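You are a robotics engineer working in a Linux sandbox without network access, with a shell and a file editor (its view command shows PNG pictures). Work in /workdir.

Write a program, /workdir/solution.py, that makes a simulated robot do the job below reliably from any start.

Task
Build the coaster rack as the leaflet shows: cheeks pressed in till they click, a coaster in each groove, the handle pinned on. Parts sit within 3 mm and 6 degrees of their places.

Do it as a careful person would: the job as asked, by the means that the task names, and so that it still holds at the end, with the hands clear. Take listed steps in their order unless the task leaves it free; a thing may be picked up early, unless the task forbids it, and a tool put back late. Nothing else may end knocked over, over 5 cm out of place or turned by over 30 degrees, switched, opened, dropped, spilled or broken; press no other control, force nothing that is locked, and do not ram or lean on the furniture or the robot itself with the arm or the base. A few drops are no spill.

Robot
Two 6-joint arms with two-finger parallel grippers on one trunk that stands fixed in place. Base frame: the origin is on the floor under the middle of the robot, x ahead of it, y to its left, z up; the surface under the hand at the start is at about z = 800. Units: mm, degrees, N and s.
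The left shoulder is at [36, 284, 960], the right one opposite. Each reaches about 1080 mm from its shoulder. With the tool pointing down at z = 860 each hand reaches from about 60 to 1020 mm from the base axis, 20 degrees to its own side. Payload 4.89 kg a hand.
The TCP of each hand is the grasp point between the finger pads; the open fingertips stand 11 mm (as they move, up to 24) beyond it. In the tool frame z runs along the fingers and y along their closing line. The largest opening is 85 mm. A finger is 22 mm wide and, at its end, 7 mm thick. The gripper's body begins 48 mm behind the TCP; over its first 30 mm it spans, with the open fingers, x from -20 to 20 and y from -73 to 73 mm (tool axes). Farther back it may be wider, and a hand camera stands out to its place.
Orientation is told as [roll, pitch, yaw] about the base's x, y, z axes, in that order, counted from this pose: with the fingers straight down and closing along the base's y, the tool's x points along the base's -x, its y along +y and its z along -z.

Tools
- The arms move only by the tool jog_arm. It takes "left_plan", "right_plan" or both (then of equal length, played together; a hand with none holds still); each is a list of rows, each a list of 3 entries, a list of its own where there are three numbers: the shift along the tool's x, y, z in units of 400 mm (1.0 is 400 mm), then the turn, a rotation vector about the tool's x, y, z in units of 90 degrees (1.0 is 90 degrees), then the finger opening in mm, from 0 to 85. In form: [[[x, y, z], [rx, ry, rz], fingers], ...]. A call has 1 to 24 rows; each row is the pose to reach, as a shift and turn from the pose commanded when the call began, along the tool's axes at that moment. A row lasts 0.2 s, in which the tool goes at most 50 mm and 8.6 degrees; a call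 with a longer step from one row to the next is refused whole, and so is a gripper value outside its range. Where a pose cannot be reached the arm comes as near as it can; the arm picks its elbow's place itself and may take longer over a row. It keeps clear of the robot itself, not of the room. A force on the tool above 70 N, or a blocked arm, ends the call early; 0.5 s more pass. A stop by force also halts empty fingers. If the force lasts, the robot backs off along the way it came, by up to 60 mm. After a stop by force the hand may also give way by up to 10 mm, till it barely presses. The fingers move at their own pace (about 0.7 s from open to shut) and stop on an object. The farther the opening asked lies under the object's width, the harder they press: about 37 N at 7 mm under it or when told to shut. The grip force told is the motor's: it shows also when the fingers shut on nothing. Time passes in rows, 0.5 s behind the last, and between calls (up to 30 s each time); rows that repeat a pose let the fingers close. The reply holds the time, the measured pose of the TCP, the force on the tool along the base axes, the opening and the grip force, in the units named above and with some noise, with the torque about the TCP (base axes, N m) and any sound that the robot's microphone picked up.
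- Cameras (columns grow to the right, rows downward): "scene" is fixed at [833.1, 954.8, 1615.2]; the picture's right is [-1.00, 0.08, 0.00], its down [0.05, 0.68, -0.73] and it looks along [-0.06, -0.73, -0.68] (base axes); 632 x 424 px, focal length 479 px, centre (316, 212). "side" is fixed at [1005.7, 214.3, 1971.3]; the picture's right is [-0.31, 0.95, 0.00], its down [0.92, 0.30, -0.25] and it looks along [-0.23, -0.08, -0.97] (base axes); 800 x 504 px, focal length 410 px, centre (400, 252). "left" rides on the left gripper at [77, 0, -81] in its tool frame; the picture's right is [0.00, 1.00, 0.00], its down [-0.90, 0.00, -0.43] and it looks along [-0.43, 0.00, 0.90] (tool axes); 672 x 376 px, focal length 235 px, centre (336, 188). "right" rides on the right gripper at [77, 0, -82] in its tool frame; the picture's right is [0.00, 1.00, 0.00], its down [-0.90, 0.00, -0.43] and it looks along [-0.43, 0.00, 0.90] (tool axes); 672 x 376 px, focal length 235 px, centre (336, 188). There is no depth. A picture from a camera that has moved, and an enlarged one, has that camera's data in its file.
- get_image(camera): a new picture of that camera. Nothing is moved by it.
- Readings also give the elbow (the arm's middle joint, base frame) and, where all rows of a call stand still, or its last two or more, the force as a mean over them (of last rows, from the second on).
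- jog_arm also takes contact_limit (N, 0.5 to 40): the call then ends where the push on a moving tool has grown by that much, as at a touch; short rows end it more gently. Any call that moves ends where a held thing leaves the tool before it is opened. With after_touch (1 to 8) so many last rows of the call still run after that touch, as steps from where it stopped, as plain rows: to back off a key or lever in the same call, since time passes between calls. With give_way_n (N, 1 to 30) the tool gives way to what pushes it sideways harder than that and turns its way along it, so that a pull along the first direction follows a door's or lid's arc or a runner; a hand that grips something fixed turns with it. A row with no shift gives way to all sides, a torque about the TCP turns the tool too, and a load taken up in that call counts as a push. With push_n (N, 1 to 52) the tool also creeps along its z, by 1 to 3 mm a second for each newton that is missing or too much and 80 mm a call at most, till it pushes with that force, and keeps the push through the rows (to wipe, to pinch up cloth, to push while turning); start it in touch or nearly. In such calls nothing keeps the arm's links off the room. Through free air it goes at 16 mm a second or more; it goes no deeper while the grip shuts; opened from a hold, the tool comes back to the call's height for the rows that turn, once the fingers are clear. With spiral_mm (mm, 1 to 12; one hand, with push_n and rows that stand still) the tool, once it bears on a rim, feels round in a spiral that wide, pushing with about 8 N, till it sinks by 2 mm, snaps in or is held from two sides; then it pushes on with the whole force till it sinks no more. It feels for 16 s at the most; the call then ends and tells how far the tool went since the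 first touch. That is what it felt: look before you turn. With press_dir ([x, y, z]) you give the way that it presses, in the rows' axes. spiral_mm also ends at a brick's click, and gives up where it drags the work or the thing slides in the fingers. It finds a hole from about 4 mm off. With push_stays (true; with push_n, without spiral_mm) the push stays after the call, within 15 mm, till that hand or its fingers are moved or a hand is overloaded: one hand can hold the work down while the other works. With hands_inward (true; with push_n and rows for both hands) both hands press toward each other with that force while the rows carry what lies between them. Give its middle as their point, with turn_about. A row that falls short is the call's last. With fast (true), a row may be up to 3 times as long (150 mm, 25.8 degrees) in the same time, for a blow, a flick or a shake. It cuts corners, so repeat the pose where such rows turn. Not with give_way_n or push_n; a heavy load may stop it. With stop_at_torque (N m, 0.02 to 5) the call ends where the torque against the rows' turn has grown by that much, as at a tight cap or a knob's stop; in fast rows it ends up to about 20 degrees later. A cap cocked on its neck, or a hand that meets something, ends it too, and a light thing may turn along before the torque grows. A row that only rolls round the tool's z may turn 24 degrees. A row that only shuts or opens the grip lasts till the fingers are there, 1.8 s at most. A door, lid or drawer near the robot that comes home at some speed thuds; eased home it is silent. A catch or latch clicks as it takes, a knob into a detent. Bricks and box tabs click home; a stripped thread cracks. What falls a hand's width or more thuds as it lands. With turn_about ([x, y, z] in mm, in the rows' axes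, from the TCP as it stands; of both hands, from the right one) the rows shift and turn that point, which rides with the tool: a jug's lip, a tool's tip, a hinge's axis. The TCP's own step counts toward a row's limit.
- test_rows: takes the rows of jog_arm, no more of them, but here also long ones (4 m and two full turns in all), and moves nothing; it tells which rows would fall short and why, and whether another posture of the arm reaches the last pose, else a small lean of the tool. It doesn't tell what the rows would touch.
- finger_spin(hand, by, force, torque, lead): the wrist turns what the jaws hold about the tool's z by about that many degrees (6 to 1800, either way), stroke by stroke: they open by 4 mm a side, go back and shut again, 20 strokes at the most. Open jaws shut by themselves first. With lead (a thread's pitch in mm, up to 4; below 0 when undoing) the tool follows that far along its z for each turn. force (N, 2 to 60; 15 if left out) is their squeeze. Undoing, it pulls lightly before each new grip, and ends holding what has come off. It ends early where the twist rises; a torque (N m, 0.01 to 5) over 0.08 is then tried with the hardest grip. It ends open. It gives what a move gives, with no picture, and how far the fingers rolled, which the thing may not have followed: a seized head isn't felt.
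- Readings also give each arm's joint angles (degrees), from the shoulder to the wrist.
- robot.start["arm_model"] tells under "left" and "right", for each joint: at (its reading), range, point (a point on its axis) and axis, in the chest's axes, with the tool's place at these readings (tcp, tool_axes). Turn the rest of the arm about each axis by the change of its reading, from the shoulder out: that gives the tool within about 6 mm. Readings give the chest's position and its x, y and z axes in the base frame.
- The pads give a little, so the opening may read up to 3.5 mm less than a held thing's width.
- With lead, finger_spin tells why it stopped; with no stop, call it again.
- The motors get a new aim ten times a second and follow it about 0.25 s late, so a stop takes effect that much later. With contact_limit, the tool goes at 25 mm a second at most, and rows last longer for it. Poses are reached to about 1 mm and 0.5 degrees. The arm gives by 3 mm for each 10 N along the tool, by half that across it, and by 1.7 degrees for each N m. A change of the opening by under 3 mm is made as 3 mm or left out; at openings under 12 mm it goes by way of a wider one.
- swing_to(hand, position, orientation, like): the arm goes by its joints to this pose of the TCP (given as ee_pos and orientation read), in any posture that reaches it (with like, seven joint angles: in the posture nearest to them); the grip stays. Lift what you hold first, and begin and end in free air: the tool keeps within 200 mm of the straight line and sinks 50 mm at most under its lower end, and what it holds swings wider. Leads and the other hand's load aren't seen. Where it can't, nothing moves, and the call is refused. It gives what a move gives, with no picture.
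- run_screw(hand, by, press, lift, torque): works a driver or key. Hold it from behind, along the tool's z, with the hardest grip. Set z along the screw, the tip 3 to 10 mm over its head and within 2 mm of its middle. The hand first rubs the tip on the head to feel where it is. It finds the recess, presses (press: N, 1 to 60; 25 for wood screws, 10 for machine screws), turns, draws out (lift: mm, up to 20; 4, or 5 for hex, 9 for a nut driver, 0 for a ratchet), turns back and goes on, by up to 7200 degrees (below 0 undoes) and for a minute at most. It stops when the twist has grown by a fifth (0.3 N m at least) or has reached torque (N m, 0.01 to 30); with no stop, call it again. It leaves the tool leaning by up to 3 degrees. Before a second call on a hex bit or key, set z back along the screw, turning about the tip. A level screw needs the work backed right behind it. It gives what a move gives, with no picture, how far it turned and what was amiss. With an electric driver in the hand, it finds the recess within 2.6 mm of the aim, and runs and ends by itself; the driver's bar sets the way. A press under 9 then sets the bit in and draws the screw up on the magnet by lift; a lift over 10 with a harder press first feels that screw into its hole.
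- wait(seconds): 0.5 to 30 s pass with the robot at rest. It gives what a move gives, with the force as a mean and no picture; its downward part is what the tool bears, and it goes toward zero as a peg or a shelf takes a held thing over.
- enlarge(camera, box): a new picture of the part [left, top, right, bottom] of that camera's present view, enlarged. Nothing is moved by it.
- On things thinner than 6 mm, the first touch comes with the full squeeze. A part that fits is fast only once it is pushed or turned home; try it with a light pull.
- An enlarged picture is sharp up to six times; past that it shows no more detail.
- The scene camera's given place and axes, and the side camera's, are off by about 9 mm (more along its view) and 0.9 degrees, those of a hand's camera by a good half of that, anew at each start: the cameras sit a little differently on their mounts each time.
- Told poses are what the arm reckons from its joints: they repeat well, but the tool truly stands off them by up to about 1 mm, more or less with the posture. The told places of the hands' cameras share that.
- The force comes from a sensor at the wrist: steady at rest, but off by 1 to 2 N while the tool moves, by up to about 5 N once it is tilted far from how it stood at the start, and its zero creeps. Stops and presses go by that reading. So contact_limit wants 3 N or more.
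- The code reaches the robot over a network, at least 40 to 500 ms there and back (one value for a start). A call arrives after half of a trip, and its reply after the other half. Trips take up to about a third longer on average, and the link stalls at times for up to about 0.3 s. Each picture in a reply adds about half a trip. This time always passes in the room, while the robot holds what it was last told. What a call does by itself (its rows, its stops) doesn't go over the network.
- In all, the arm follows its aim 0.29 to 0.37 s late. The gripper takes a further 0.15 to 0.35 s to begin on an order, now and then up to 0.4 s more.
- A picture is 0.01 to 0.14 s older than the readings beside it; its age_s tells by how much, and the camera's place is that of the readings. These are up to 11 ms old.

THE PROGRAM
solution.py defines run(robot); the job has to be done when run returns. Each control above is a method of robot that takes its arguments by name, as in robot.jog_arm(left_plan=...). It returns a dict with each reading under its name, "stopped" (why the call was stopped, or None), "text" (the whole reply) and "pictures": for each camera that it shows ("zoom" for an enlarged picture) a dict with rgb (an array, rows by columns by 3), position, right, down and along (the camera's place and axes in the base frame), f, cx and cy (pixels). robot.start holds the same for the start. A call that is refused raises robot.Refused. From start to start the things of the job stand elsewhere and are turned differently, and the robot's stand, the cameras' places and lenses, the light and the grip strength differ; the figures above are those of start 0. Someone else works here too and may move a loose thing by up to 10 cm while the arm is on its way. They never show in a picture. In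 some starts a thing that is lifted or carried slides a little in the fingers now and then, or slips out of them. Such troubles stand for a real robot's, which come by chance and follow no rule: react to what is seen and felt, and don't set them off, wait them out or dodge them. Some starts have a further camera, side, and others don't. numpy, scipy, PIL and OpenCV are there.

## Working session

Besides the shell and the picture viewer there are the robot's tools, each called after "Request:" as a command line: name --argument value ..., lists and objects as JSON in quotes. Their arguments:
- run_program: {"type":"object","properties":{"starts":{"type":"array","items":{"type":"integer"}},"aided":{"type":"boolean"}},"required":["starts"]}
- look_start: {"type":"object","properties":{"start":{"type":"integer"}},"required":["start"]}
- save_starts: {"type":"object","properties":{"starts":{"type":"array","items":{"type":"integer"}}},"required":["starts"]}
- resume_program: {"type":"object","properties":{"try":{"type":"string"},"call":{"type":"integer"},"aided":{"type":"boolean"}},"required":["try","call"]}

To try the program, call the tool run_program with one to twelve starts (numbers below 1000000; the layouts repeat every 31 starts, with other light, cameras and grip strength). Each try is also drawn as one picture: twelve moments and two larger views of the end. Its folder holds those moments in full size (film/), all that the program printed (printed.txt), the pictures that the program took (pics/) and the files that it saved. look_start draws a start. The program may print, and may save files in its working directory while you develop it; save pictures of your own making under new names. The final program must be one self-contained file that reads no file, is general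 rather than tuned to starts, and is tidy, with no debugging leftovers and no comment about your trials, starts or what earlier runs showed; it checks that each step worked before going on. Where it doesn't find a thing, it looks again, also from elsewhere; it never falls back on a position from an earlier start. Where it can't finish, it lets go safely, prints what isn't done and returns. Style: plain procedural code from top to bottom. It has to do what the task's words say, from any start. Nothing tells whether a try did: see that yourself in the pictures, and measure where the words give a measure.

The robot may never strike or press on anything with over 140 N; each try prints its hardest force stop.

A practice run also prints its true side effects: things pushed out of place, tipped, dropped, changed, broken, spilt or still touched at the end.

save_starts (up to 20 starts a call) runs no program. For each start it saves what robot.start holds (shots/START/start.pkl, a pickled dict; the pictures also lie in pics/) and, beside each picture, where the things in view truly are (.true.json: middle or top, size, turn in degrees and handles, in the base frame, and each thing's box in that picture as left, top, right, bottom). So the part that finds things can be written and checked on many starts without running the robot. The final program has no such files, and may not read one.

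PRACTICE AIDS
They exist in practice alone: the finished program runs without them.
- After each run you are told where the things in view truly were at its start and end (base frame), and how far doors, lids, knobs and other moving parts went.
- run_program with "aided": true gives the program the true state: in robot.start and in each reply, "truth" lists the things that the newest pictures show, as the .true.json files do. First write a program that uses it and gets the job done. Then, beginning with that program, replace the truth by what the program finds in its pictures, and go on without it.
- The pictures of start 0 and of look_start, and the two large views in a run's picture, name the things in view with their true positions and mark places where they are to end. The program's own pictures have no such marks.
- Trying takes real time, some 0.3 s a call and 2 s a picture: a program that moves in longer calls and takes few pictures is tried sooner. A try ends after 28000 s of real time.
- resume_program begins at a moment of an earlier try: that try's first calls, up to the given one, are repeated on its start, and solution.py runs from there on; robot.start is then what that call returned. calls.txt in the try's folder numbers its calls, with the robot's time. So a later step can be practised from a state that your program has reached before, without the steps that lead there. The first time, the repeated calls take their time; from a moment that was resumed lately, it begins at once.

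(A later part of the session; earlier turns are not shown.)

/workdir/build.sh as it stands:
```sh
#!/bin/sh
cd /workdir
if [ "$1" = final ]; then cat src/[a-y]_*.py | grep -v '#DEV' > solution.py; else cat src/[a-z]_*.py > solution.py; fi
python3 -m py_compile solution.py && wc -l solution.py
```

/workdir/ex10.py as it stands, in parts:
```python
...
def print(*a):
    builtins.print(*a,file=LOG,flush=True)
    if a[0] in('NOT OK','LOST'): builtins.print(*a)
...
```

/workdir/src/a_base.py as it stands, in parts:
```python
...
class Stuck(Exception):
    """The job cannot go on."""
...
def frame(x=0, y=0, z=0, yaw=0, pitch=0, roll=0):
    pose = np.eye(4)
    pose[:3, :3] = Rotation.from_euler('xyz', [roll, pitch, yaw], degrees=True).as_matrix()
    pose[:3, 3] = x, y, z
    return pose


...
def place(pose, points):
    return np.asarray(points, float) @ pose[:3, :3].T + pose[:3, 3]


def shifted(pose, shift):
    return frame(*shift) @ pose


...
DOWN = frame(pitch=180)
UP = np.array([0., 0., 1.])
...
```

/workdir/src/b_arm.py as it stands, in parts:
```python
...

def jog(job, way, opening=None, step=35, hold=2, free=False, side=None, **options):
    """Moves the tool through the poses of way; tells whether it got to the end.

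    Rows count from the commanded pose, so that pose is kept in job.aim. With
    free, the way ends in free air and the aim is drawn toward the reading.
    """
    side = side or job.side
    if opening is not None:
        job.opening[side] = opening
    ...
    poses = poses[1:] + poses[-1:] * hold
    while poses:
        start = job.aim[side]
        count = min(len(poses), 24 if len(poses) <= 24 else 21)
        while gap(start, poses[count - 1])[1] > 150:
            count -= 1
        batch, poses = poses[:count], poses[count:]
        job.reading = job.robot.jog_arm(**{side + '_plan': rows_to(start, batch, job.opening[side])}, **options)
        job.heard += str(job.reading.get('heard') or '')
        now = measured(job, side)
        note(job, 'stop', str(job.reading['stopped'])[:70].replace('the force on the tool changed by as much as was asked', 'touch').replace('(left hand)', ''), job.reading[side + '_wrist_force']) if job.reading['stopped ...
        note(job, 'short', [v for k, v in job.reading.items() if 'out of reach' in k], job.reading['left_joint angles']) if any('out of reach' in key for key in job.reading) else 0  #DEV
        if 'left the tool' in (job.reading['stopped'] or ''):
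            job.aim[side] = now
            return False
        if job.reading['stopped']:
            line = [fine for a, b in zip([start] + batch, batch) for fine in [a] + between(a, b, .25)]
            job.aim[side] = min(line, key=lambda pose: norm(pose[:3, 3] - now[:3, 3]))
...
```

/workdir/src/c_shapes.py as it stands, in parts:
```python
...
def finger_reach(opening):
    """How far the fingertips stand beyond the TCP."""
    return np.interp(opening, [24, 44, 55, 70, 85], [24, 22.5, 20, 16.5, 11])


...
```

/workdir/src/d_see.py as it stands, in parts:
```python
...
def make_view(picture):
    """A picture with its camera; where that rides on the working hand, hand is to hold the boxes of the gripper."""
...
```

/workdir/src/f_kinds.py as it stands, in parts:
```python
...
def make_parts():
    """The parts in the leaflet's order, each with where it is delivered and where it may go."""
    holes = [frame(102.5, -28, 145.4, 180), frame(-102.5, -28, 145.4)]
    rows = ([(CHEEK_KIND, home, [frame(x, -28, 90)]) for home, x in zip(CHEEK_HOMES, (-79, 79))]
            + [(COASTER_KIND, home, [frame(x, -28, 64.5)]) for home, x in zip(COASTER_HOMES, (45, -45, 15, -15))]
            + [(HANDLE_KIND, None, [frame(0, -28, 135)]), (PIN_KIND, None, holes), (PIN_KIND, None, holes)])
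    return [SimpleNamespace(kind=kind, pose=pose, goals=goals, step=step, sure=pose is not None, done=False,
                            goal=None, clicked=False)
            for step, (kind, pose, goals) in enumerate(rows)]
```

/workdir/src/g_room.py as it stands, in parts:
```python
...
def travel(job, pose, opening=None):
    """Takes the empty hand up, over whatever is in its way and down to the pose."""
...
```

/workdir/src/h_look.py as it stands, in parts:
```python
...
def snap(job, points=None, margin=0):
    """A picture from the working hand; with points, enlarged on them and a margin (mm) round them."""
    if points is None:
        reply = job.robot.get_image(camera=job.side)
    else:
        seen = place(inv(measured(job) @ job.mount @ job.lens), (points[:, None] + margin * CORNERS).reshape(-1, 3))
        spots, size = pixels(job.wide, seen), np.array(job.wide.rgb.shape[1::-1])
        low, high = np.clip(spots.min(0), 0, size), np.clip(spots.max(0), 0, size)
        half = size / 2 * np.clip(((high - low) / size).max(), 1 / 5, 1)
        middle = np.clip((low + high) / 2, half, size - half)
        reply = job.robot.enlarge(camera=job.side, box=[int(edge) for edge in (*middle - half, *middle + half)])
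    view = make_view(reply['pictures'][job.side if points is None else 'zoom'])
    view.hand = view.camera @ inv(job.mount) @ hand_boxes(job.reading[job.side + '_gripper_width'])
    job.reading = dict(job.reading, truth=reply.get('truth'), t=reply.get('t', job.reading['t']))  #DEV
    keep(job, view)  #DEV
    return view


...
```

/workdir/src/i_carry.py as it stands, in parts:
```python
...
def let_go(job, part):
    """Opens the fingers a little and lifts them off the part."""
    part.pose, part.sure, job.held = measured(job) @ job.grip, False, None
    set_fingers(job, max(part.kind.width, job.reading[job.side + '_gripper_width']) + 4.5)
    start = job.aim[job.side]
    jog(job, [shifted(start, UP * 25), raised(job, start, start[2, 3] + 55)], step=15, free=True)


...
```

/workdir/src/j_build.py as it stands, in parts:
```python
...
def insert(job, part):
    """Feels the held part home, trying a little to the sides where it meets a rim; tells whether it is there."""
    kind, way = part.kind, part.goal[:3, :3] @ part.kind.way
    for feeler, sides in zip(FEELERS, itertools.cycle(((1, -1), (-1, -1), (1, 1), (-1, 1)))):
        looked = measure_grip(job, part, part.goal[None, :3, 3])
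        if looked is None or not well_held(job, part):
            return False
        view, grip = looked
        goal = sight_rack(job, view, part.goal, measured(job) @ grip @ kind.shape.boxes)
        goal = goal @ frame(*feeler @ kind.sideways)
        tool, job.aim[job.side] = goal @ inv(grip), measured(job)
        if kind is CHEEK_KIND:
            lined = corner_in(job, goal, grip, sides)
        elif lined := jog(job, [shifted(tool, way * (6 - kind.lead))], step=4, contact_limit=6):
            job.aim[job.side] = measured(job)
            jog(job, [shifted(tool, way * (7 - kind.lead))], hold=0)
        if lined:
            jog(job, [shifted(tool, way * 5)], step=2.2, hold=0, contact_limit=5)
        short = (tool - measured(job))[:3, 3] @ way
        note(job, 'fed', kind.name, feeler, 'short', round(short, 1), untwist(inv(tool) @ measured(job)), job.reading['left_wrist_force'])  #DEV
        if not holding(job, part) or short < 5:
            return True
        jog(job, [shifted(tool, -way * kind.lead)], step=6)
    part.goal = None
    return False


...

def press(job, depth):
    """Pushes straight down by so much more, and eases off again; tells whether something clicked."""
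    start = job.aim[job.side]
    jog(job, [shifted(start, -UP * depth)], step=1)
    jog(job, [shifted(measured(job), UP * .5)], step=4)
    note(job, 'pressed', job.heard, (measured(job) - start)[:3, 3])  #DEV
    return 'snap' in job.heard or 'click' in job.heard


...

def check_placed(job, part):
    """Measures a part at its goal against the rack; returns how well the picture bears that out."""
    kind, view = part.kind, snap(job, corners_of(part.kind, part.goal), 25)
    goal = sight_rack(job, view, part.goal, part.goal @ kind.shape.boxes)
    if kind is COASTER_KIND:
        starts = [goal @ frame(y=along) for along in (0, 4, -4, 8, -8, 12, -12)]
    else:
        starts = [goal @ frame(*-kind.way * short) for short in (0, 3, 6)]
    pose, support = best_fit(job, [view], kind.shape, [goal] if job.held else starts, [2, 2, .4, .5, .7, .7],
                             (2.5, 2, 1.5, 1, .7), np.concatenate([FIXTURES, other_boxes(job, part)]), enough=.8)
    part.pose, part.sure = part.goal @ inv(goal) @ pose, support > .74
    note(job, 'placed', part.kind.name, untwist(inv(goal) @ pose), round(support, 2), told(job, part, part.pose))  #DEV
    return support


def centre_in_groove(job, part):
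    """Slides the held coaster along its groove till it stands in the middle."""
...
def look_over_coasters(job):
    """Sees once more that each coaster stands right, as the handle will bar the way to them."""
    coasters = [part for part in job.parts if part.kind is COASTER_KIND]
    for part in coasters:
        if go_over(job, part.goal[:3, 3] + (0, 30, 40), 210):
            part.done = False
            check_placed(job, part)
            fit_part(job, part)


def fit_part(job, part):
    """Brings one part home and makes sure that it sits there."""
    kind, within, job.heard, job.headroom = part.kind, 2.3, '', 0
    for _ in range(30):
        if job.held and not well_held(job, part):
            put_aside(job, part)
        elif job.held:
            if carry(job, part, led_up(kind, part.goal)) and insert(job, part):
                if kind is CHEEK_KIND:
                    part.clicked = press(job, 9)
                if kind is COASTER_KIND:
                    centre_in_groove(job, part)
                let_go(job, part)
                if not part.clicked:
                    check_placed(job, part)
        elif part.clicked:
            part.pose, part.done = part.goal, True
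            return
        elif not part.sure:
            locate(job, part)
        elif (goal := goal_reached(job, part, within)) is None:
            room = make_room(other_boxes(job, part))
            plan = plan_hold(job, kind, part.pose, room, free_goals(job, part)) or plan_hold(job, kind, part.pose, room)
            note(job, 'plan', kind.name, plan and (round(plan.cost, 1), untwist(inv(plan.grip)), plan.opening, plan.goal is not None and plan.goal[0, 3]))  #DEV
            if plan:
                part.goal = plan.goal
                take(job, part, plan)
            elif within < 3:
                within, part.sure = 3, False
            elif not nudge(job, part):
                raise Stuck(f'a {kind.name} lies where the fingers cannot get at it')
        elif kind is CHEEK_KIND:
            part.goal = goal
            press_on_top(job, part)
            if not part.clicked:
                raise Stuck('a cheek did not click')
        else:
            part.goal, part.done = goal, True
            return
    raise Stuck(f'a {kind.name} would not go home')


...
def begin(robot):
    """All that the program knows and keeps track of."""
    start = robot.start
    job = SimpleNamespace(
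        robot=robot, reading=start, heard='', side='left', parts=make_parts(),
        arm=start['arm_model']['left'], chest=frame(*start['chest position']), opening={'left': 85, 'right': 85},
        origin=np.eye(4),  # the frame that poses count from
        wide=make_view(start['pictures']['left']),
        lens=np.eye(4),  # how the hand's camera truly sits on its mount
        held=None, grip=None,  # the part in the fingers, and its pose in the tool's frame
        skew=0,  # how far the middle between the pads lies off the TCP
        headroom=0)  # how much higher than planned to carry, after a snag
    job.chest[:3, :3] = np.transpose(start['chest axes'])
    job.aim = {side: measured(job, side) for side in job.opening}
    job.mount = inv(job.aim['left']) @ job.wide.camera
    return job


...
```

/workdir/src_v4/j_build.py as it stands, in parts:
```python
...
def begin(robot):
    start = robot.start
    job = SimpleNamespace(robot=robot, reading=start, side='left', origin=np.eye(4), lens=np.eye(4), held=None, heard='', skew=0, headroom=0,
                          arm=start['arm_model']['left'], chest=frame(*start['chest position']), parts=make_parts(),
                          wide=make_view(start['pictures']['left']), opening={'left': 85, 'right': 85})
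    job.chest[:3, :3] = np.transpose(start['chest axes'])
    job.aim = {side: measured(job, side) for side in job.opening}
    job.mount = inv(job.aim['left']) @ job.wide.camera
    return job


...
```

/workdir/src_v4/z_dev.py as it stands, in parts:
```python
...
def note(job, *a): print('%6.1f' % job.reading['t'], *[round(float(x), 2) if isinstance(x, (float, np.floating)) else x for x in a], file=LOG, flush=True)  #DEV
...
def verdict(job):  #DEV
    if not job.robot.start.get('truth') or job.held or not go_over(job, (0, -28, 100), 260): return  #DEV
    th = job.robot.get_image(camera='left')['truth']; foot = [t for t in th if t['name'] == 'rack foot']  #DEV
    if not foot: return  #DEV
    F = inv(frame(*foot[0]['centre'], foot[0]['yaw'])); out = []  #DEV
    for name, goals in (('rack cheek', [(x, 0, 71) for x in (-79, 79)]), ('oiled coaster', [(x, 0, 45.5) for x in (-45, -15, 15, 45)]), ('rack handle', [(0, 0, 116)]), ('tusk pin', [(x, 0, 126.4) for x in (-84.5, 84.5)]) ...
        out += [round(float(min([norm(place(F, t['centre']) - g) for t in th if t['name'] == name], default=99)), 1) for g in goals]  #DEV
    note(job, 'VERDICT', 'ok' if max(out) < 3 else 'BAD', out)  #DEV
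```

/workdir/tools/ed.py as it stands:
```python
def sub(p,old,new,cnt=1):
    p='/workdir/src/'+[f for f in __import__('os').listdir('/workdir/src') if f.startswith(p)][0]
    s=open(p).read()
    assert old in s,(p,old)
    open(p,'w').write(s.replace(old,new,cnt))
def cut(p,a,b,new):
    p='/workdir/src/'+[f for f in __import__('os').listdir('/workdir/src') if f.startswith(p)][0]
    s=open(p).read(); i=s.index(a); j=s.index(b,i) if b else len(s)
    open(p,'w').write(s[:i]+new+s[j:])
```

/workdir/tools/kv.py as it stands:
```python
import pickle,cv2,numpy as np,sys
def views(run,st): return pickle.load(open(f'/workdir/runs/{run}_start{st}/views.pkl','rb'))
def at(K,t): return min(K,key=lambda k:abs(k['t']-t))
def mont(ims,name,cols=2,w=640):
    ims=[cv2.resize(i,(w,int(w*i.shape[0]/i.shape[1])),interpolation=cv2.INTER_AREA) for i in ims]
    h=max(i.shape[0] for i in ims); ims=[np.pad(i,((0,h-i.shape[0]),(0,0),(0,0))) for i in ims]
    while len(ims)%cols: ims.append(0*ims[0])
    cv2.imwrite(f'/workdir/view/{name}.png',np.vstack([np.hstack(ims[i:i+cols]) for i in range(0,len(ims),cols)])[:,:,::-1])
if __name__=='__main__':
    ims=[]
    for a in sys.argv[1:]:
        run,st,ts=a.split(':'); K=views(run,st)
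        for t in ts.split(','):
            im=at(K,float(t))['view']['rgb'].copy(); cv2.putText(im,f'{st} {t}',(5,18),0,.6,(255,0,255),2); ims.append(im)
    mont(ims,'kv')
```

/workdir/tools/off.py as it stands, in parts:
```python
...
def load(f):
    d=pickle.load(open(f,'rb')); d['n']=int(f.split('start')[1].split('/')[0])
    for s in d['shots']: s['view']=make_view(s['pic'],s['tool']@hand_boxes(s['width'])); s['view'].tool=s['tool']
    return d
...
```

```bash
cd /workdir; python3 - <<'EOF'
import sys; sys.path.insert(0,'tools')
from ed import *
sub('b_',"        job.heard += str(job.reading.get('heard') or '')\n","        listen(job, job.reading)\n")
sub('b_','''def jog(job, way''','''def listen(job, reply):
    """Keeps count of the catches that have been heard to take, less those heard to come undone."""
    heard = str(reply.get('heard') or '')
    job.catches += heard.count('snap') + heard.count('click') - heard.count('pop')
    note(job, 'HEARD', heard, job.catches) if heard else 0  #DEV


def jog(job, way''')
sub('h_',"    view = make_view(reply['pictures'][job.side if","    listen(job, reply)\n    view = make_view(reply['pictures'][job.side if")
cut('j_','def press(job, depth):','def check_placed','''def press(job):
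    """Pushes straight down, harder each time, till a catch clicks; tells whether one did.

    The push stays on: a hand that eased off while it still gripped could lever the catch open again.
    """
    before = job.catches
    for depth in (9, 3, 3):
        jog(job, [shifted(job.aim[job.side], -UP * depth)], step=1)
        note(job, 'pressed', depth, job.reading['left_wrist_force'], job.reading['left_wrist_torque'])  #DEV
        if job.catches > before:
            return True
    return False


def press_on_top(job, part):
    """Presses a cheek that stands in its mortise with the shut fingers; tells whether it clicked."""
    top = frame(*place(part.pose, UP * (72 + finger_reach(0))), 90) @ DOWN
    if not travel(job, shifted(top, UP * 25), 0):
        return False
    jog(job, [shifted(top, -UP * 6)], step=3, hold=0, contact_limit=5)
    clicked = press(job)
    jog(job, [shifted(top, UP * 40)], free=True)
    return clicked


def secure_cheeks(job):
    """Presses the fitted cheeks anew if one has been heard to come out of its catch."""
    cheeks = [part for part in job.parts if part.kind is CHEEK_KIND and part.done]
    for part in cheeks[::-1] * 2:
        if job.catches < len(cheeks):
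            press_on_top(job, part)
    if job.catches < len(cheeks):
        raise Stuck('a cheek has come out of its catch')


''')
sub('j_',"    kind, within, job.heard, job.headroom = part.kind, 2.3, '', 0\n","    kind, within, job.headroom = part.kind, 2.3, 0\n")
sub('j_',"part.clicked = press(job, 9)","part.clicked = press(job)")
sub('j_',"""            part.goal = goal
            press_on_top(job, part)
            if not part.clicked:
""","""            part.goal, part.clicked = goal, press_on_top(job, part) or press_on_top(job, part)
            if not part.clicked:
""")
sub('j_',"reading=start, heard='', side","reading=start, side")
sub('j_',"        skew=0,  #","        catches=0,  # how many cheeks are clicked in, by what has been heard\n        skew=0,  #")
sub('j_',"            fit_part(job, part)\n    except","            fit_part(job, part)\n            secure_cheeks(job)\n    except")
sub('z_',"'ok' if max(out) < 3 else 'BAD', out)","'ok' if max(out) < 3 and job.catches == 2 else 'BAD', out)")
EOF
./build.sh; grep -n "heard" src/*.py tools/*.py | cut -c1-140; cat tools/resume.py
```

```text
1619 solution.py
src/b_arm.py:59:    """Keeps count of the catches that have been heard to take, less those heard to come undone."""
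src/b_arm.py:60:    heard = str(reply.get('heard') or '')
src/b_arm.py:61:    job.catches += heard.count('snap') + heard.count('click') - heard.count('pop')
src/b_arm.py:62:    note(job, 'HEARD', heard, job.catches) if heard else 0  #DEV
src/j_build.py:128:    """Presses the fitted cheeks anew if one has been heard to come out of its catch."""
src/j_build.py:315:        catches=0,  # how many cheeks are clicked in, by what has been heard
# usage: python3 tools/resume.py run start t  -> solution.py that restores the job's state at that moment
import sys,pickle,numpy as np,subprocess
sys.path.insert(0,'/workdir/tools')
from kv import views,at
run,st,t=sys.argv[1],int(sys.argv[2]),float(sys.argv[3])
k=at(views(run,st),t); start=pickle.load(open(f'/workdir/runs/{run}_start{st}/start.pkl','rb'))
start['pictures']={'left':dict(start['pictures']['left'],rgb=np.zeros((376,672,3),np.uint8))}
import zlib,base64
blob=base64.b64encode(zlib.compress(pickle.dumps((dict(k,view=None,truth=None),start)))).decode()
subprocess.run('./build.sh',cwd='/workdir')
open('/workdir/solution.py','a').write(f'''
def run(robot):
    import zlib,base64
    k,start=pickle.loads(zlib.decompress(base64.b64decode({blob!r})))
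    job=begin(SimpleNamespace(start=start)); job.robot=robot; job.origin,job.lens=k['origin'],k['lens']
    job.reading=robot.wait(seconds=.5); job.aim={{side: measured(job, side) for side in job.opening}}; job.grip=k['grip']
    job.opening['left']=round(job.reading['left_gripper_width']) if k['held'] is None else 0
    for p,pose,done in zip(job.parts,k['poses'],k['done']):
        p.pose,p.done,p.sure=pose,done,done or p.kind.stands
        if done: p.goal=min(p.goals,key=lambda g:gap(g,pose)[0])
    job.held=None if k['held'] is None else job.parts[k['held']]
    try:
        for part in job.parts:
            if not part.done: fit_part(job,part)
    except Stuck as e: print(e)
    finally: dump(job)
    jog(job, [lifted(job.aim['left'], 230)])
''')
```

```bash
cd /workdir; python3 - <<'EOF'
import sys; sys.path.insert(0,'tools')
from ed import *
cut('j_','def press(job):','def check_placed','''def press(job):
    """Pushes straight down, harder each time, till a catch clicks.

    The push stays on: a hand that eased off while it still gripped could lever the catch open again.
    """
    before = job.catches
    for depth in (9, 3, 3):
        if job.catches <= before:
            jog(job, [shifted(job.aim[job.side], -UP * depth)], step=1)
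            note(job, 'pressed', depth, job.reading['left_wrist_force'], job.reading['left_wrist_torque'])  #DEV


def secure_cheeks(job):
    """Presses on the fitted cheeks with the shut fingers as long as one of them is not clicked in."""
    cheeks = [part for part in job.parts if part.kind is CHEEK_KIND and part.done]
    for part in cheeks[::-1] * 2:
        top = frame(*place(part.pose, UP * (72 + finger_reach(0))), 90) @ DOWN
        if job.catches < len(cheeks) and travel(job, shifted(top, UP * 25), 0):
            jog(job, [shifted(top, -UP * 6)], step=3, hold=0, contact_limit=5)
            press(job)
            jog(job, [shifted(top, UP * 40)], free=True)
    if job.catches < len(cheeks):
        raise Stuck('a cheek is not clicked in')


''')
cut('j_',"                if kind is CHEEK_KIND:\n                    part.clicked","        elif not part.sure:","""                if kind is CHEEK_KIND:
                    press(job)
                if kind is COASTER_KIND:
                    centre_in_groove(job, part)
                let_go(job, part)
                if kind is CHEEK_KIND and job.catches > part.step:
                    part.pose, part.done = part.goal, True
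                    return
                check_placed(job, part)
""")
cut('j_',"        elif kind is CHEEK_KIND:\n            part.goal, part.clicked","        else:\n            part.goal, part.done","")
sub('f_',"""    return [SimpleNamespace(kind=kind, pose=pose, goals=goals, step=step, sure=pose is not None, done=False,
                            goal=None, clicked=False)
""","""    return [SimpleNamespace(kind=kind, pose=pose, goals=goals, goal=None, step=step, sure=pose is not None, done=False)
""")
EOF
sed -i "s/job.held=None if k\['held'\] is None else job.parts\[k\['held'\]\]$/&; job.catches=sum(k['done'][:2])/; s/if not part.done: fit_part(job,part)/if not part.done: fit_part(job,part); secure_cheeks(job)/" tools/resume.py
./build.sh; grep -n "clicked\|press_on_top" src/*.py; sed -n '/^def fit_part/,/^BENCH/p' src/j_build.py
```

```text
1603 solution.py
src/j_build.py:115:    """Presses on the fitted cheeks with the shut fingers as long as one of them is not clicked in."""
src/j_build.py:124:        raise Stuck('a cheek is not clicked in')
src/j_build.py:300:        catches=0,  # how many cheeks are clicked in, by what has been heard
def fit_part(job, part):
    """Brings one part home and makes sure that it sits there."""
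    kind, within, job.headroom = part.kind, 2.3, 0
    for _ in range(30):
        if job.held and not well_held(job, part):
            put_aside(job, part)
        elif job.held:
            if carry(job, part, led_up(kind, part.goal)) and insert(job, part):
                if kind is CHEEK_KIND:
                    press(job)
                if kind is COASTER_KIND:
                    centre_in_groove(job, part)
                let_go(job, part)
                if kind is CHEEK_KIND and job.catches > part.step:
                    part.pose, part.done = part.goal, True
                    return
                check_placed(job, part)
        elif not part.sure:
            locate(job, part)
        elif (goal := goal_reached(job, part, within)) is None:
            room = make_room(other_boxes(job, part))
            plan = plan_hold(job, kind, part.pose, room, free_goals(job, part)) or plan_hold(job, kind, part.pose, room)
            note(job, 'plan', kind.name, plan and (round(plan.cost, 1), untwist(inv(plan.grip)), plan.opening, plan.goal is not None and plan.goal[0, 3]))  #DEV
            if plan:
                part.goal = plan.goal
                take(job, part, plan)
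            elif within < 3:
                within, part.sure = 3, False
            elif not nudge(job, part):
                raise Stuck(f'a {kind.name} lies where the fingers cannot get at it')
        else:
            part.goal, part.done = goal, True
            return
    raise Stuck(f'a {kind.name} would not go home')


BENCH_HEIGHT = 800
```

```bash
cd /workdir; tail -8 runs/029_start207/log.txt | cut -c1-150; t=$(grep ' placed pin' runs/029_start207/log.txt | tail -1 | awk '{print $1}'); python3 tools/resume.py 029 207 $t; sed -i "s/job.catches=sum(k\['done'\]\[:2\])/job.catches=1/" solution.py; grep " $t " runs/029_start207/calls.txt
```

```text
 662.8 took pin 16.0 37.5 [-0.2 -0.5 -1.  -0.2 -0.1 -0.1]
 662.8 way pin [[359, 26, 19], [338, 76, 19], [338, 76, 19], [298, 108, 24], [242, 108, 24], [186, 108, 24], [130, 108, 24], [74, 108, 25], [18, 108, 
 712.1 grip pin [-0.1  0.6 -0.7 -0.  -0.3 -0.1] 0.87 @[-128.2  -27.   146.1] y-0 t1 TRUE d[-0.5 -0.4  0.8] y180 t0
 712.1 rack [-1.4 -0.   0. ] 0.79
 719.7 fed pin (0, 0) short -3.0 [ 3.2 -0.4 -0.5 -0.2 -0.1 -0.3] [-0.2, 4.6, 0.8]
 724.4 rack [0.4 0.2 0. ] 0.76
 724.4 placed pin [ 0.2 -0.1 -0.   0.1  0.1  0. ] 0.88 @[-84.3 -28.1 145.3] y0 t0 TRUE d[-0.3  0.7  0.5] y180 t0
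 729.7 VERDICT ok [0.0, 1.0, 0.5, 1.5, 0.5, 1.5, 1.0, 0.6, 0.8]
1603 solution.py
389 724.4 s jog_arm
```

Request:
resume_program --try "029_start207" --call 389 --aided true

```text
start 207: the program ran to its end; ended at 745 s after 10 calls; force stops 0; side effects: none; picture: runs/037_start207/film.png
truly, at the start (base frame, mm): oiled coaster middle [445.0, 794.0, 859.0], turned -90.0 degrees; oiled coaster middle [445.0, 758.0, 859.0], turned -90.0 degrees; oiled coaster middle [445.0, 722.0, 859.0], turned -90.0 degrees; oiled coaster middle [445.0, 686.0, 859.0], turned -90.0 degrees; tusk pin middle [334.0, 378.0, 811.0], turned 39.0 degrees; tusk pin middle [455.0, 174.0, 807.0], turned -27.0 degrees; rack handle middle [510.0, 322.0, 817.0], turned -89.0 degrees; rack cheek middle [445.0, 369.0, 884.0], turned -90.0 degrees; rack cheek middle [445.0, 321.0, 884.0], turned -90.0 degrees; rack foot middle [417.0, 525.0, 819.0], turned -90.0 degrees; rack kit board middle [445.0, 525.0, 811.0], turned -90.0 degrees; cork scrap middle [707.0, 13.0, 879.0], turned -90.0 degrees; cork scrap middle [727.0, 11.0, 879.0], turned -90.0 degrees; short grey plastic strip middle [620.0, -18.0, 808.0], turned -90.0 degrees; black suction head middle [753.0, 105.0, 885.0], turned -90.0 degrees; grey plastic plate middle [656.0, -19.0, 807.0], turned -90.0 degrees
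truly, at the end (base frame, mm): oiled coaster middle [417.0, 540.0, 864.0], turned -90.0 degrees; oiled coaster middle [417.0, 509.0, 864.0], turned -90.0 degrees; oiled coaster middle [417.0, 569.0, 864.0], turned -90.0 degrees; oiled coaster middle [416.0, 480.0, 864.0], turned -90.0 degrees; tusk pin middle [417.0, 440.0, 945.0], turned -90.0 degrees; tusk pin middle [417.0, 609.0, 945.0], turned 90.0 degrees; rack handle middle [417.0, 524.0, 935.0], turned -90.0 degrees; rack cheek middle [417.0, 603.0, 890.0], turned -90.0 degrees; rack cheek middle [417.0, 445.0, 890.0], turned -90.0 degrees; rack foot middle [417.0, 524.0, 819.0], turned -90.0 degrees; rack kit board middle [445.0, 525.0, 811.0], turned -90.0 degrees; clamp pad middle [627.0, 266.0, 830.0], slid to -0.0 (shut 0.0, open 30.0); press platen middle [751.0, 357.0, 946.0], slid to -0.0 (shut 0.0, open 70.0); fittings drawer middle [456.0, 443.0, 675.0], slid to 0.0 (shut 0.0, open 340.0); pine blank middle [672.0, 647.0, 834.0], turned -88.0 degrees; pine blank middle [671.0, 647.0, 822.0], turned -88.0 degrees
truly, parts that move: fittings drawer slides from 0 (shut) to 340 (open) mm: 0 at the start, 0 to 0 on the way, 0 at the end; clamp pad slides from 0 (shut) to 30 (open) mm: -0 at the start, -0 to -0 on the way, -0 at the end; press platen slides from 0 (shut) to 70 (open) mm: -0 at the start, -0 to -0 on the way, -0 at the end; transfer pusher slides from 0 (shut) to 122 (open) mm: -0 at the start, -0 to -0 on the way, -0 at the end; packing drawer slides from 0 (shut) to 340 (open) mm: 0 at the start, 0 to 0 on the way, 0 at the end
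```

```bash
cd /workdir; cut -c1-170 runs/037_start207/log.txt; ./build.sh
```

```text
 732.6 colours pin [(array([ -85.,    5., -102.]), 0.37), (array([-89., -25.,  84.]), 0.25)]
 732.6 closely pin @[-83.7 -28.5 145.5] y-0 t0 TRUE d[-0.9  0.1  0.4] y180 t0 0.94
 738.9 stop stopped in row 11 : the force on the tool changed by as muc [-0.4, -0.2, 1.6]
 741.9 HEARD snap 2
 741.9 pressed 9 [-1.5, 0.6, 20.3] [-0.02, 0.07, 0.0]
1603 solution.py
```

View /workdir/runs/029_start203/film.png

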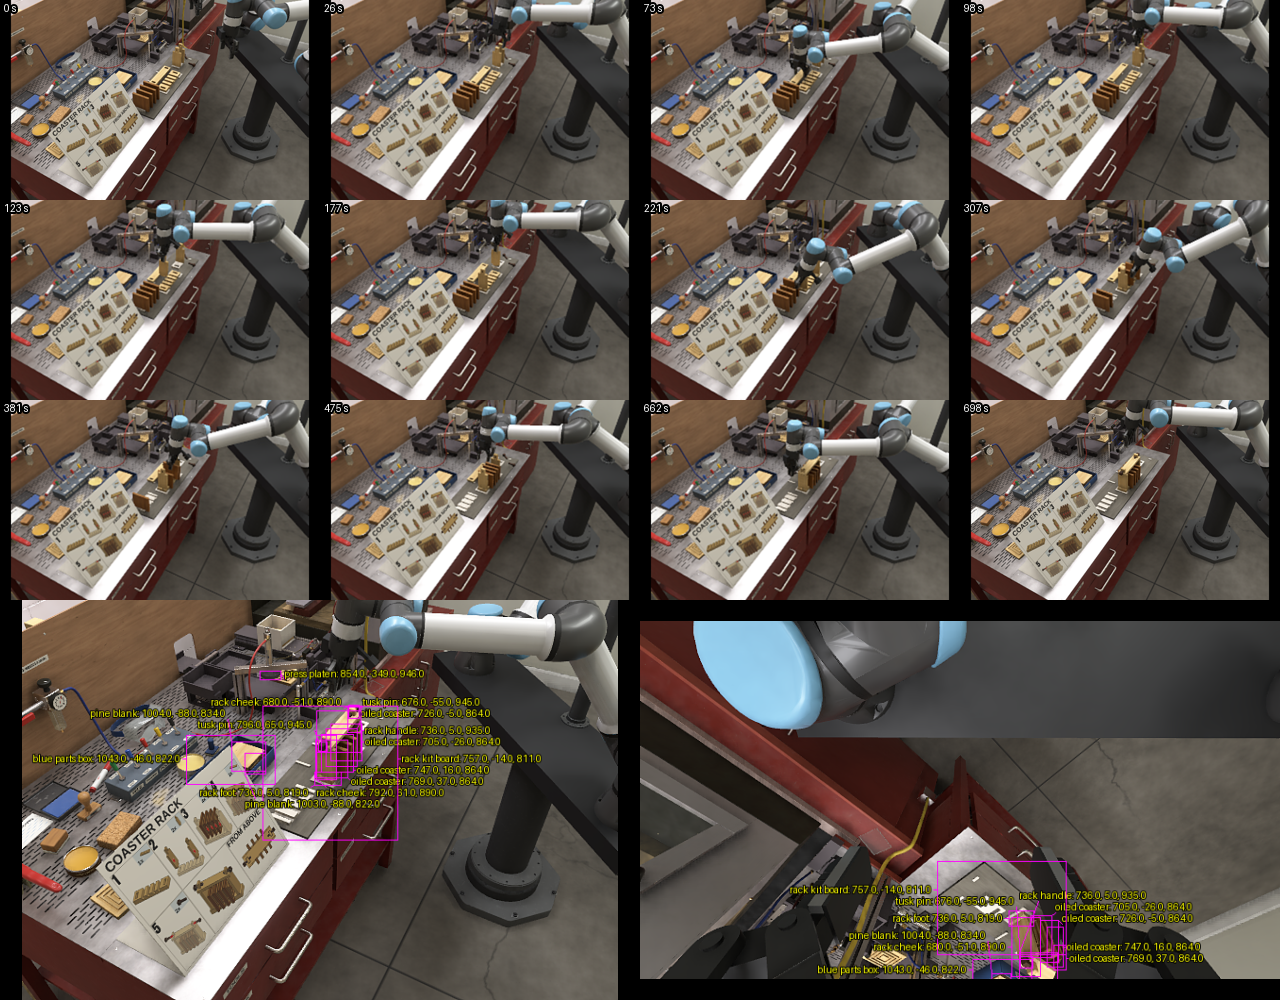

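```bash
cd /workdir; ls view | head -50; ls runs/001*/pics runs/000*/pics 2>/dev/null | head -40
```

```text
a.png
b.png
c.png
kv.png
```

```bash
cd /workdir; cat > solution.py <<'EOF'
from PIL import Image
import numpy as np
def run(robot):
    Image.fromarray(np.asarray(robot.enlarge(camera='scene', box=[70, 205, 310, 390])['pictures']['zoom']['rgb'])).save('a.png')
    Image.fromarray(np.asarray(robot.enlarge(camera='scene', box=[110, 280, 230, 380])['pictures']['zoom']['rgb'])).save('b.png')
    Image.fromarray(np.asarray(robot.enlarge(camera='scene', box=[170, 215, 300, 320])['pictures']['zoom']['rgb'])).save('c.png')
EOF
ls runs | head -30; ls runs/002*/ runs/001*/ | head -40
```

```text
003_start0
004_start0
005_start0
006_start0
007_start0
008_start0
009_start0
010_start0
011_start0
012_start1
013_start1
014_start32
014_start34
014_start36
015_start31
015_start33
015_start35
015_start39
015_start42
015_start44
015_start46
015_start49
015_start51
015_start52
015_start55
015_start61
016_start31
016_start44
016_start55
017_start55ls: cannot access 'runs/002*/': No such file or directory
ls: cannot access 'runs/001*/': No such file or directory
```

Request:
resume_program --try "029_start203" --call 1 --aided true

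```text
start 203: the program ran to its end; ended at 4 s after 3 calls; force stops 0; side effects: none; picture: runs/038_start203/film.png
truly, at the start (base frame, mm): oiled coaster middle [947.0, 176.0, 859.0], turned -135.0 degrees; oiled coaster middle [921.0, 151.0, 859.0], turned -135.0 degrees; oiled coaster middle [896.0, 125.0, 859.0], turned -135.0 degrees; oiled coaster middle [870.0, 100.0, 859.0], turned -135.0 degrees; tusk pin middle [546.0, -119.0, 816.0], turned 121.0 degrees; tusk pin middle [554.0, -211.0, 816.0], turned -83.0 degrees; rack handle middle [774.0, -58.0, 822.0], turned -136.0 degrees; rack cheek middle [646.0, -124.0, 884.0], turned -135.0 degrees; rack cheek middle [612.0, -158.0, 884.0], turned -135.0 degrees; clamp pad middle [702.0, -326.0, 830.0], slid to -0.0 (shut 0.0, open 30.0); press platen middle [854.0, -349.0, 946.0], slid to -0.0 (shut 0.0, open 70.0); rack foot middle [737.0, 6.0, 819.0], turned -135.0 degrees; black suction head middle [677.0, -529.0, 885.0], turned -135.0 degrees; rack kit board middle [757.0, -14.0, 811.0], turned -135.0 degrees
truly, at the end (base frame, mm): oiled coaster middle [947.0, 176.0, 859.0], turned -135.0 degrees; oiled coaster middle [921.0, 151.0, 859.0], turned -135.0 degrees; oiled coaster middle [896.0, 125.0, 859.0], turned -135.0 degrees; oiled coaster middle [870.0, 100.0, 859.0], turned -135.0 degrees; tusk pin middle [546.0, -119.0, 816.0], turned 121.0 degrees; tusk pin middle [554.0, -211.0, 816.0], turned -83.0 degrees; rack handle middle [774.0, -58.0, 822.0], turned -136.0 degrees; rack cheek middle [646.0, -124.0, 884.0], turned -135.0 degrees; rack cheek middle [612.0, -158.0, 884.0], turned -135.0 degrees; rack foot middle [737.0, 6.0, 819.0], turned -135.0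 degrees; rack kit board middle [757.0, -14.0, 811.0], turned -135.0 degrees
truly, parts that move: clamp pad slides from 0 (shut) to 30 (open) mm: -0 at the start, -0 to -0 on the way, -0 at the end; press platen slides from 0 (shut) to 70 (open) mm: -0 at the start, -0 to -0 on the way, -0 at the end
```

```bash
cd /workdir; ./build.sh; python3 -c "
from PIL import Image
ims=[Image.open(f'runs/038_start203/{n}.png') for n in 'bc']
W=sum(i.width for i in ims);H=max(i.height for i in ims);o=Image.new('RGB',(W,H));x=0
for i in ims:o.paste(i,(x,0));x+=i.width
o.save('view/a.png')"
```

```text
1603 solution.py
```

View /workdir/view/a.png

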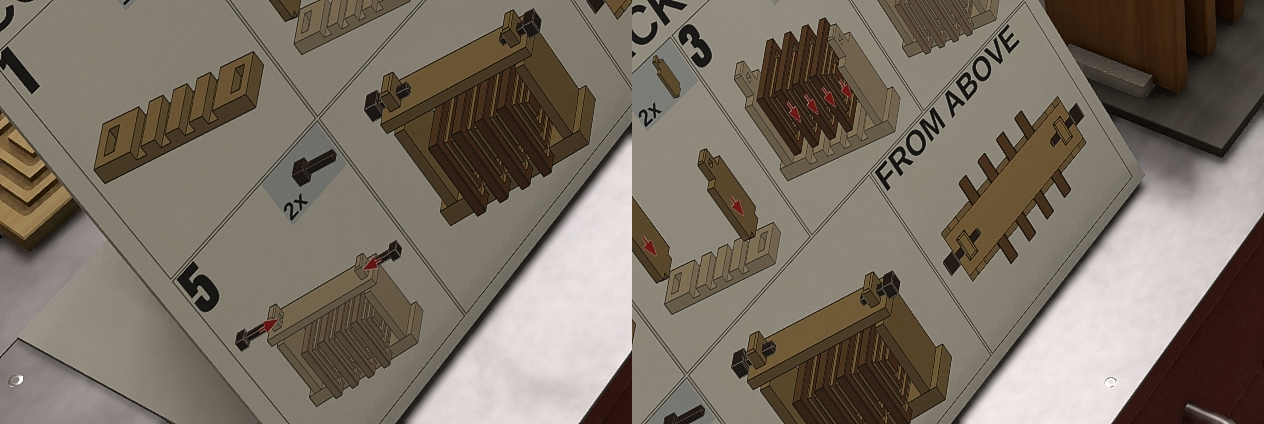

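```bash
cd /workdir; python3 - <<'EOF'
import glob,pickle
n=0
for d in sorted(glob.glob('runs/02[2-9]_*')):
    try: K=pickle.load(open(d+'/views.pkl','rb'))
    except Exception: continue
    ys=set()
    for k in K:
        if not k['truth']: continue
        f=[t for t in k['truth'] if t['name']=='rack foot']
        for t in k['truth']:
            if f and t['name'] in('oiled coaster','rack cheek') and abs((t['yaw']-f[0]['yaw']+180)%360-180)>60: ys.add((t['name'],round(t['yaw']-f[0]['yaw'],-1)))
    n+=1
    if ys: print(d,ys)
print(n)
EOF
```

```text
runs/022_start5 {('oiled coaster', 90.0)}
runs/023_start18 {('oiled coaster', -90.0)}
runs/023_start20 {('oiled coaster', 80.0), ('oiled coaster', 90.0)}
runs/023_start21 {('oiled coaster', 90.0)}
runs/024_start3 {('oiled coaster', 90.0)}
runs/024_start30 {('oiled coaster', 90.0)}
runs/027_start72 {('oiled coaster', 80.0)}
runs/028_start82 {('oiled coaster', 80.0), ('oiled coaster', 90.0)}
runs/029_start204 {('oiled coaster', 70.0)}
runs/029_start210 {('oiled coaster', 90.0)}
74
```

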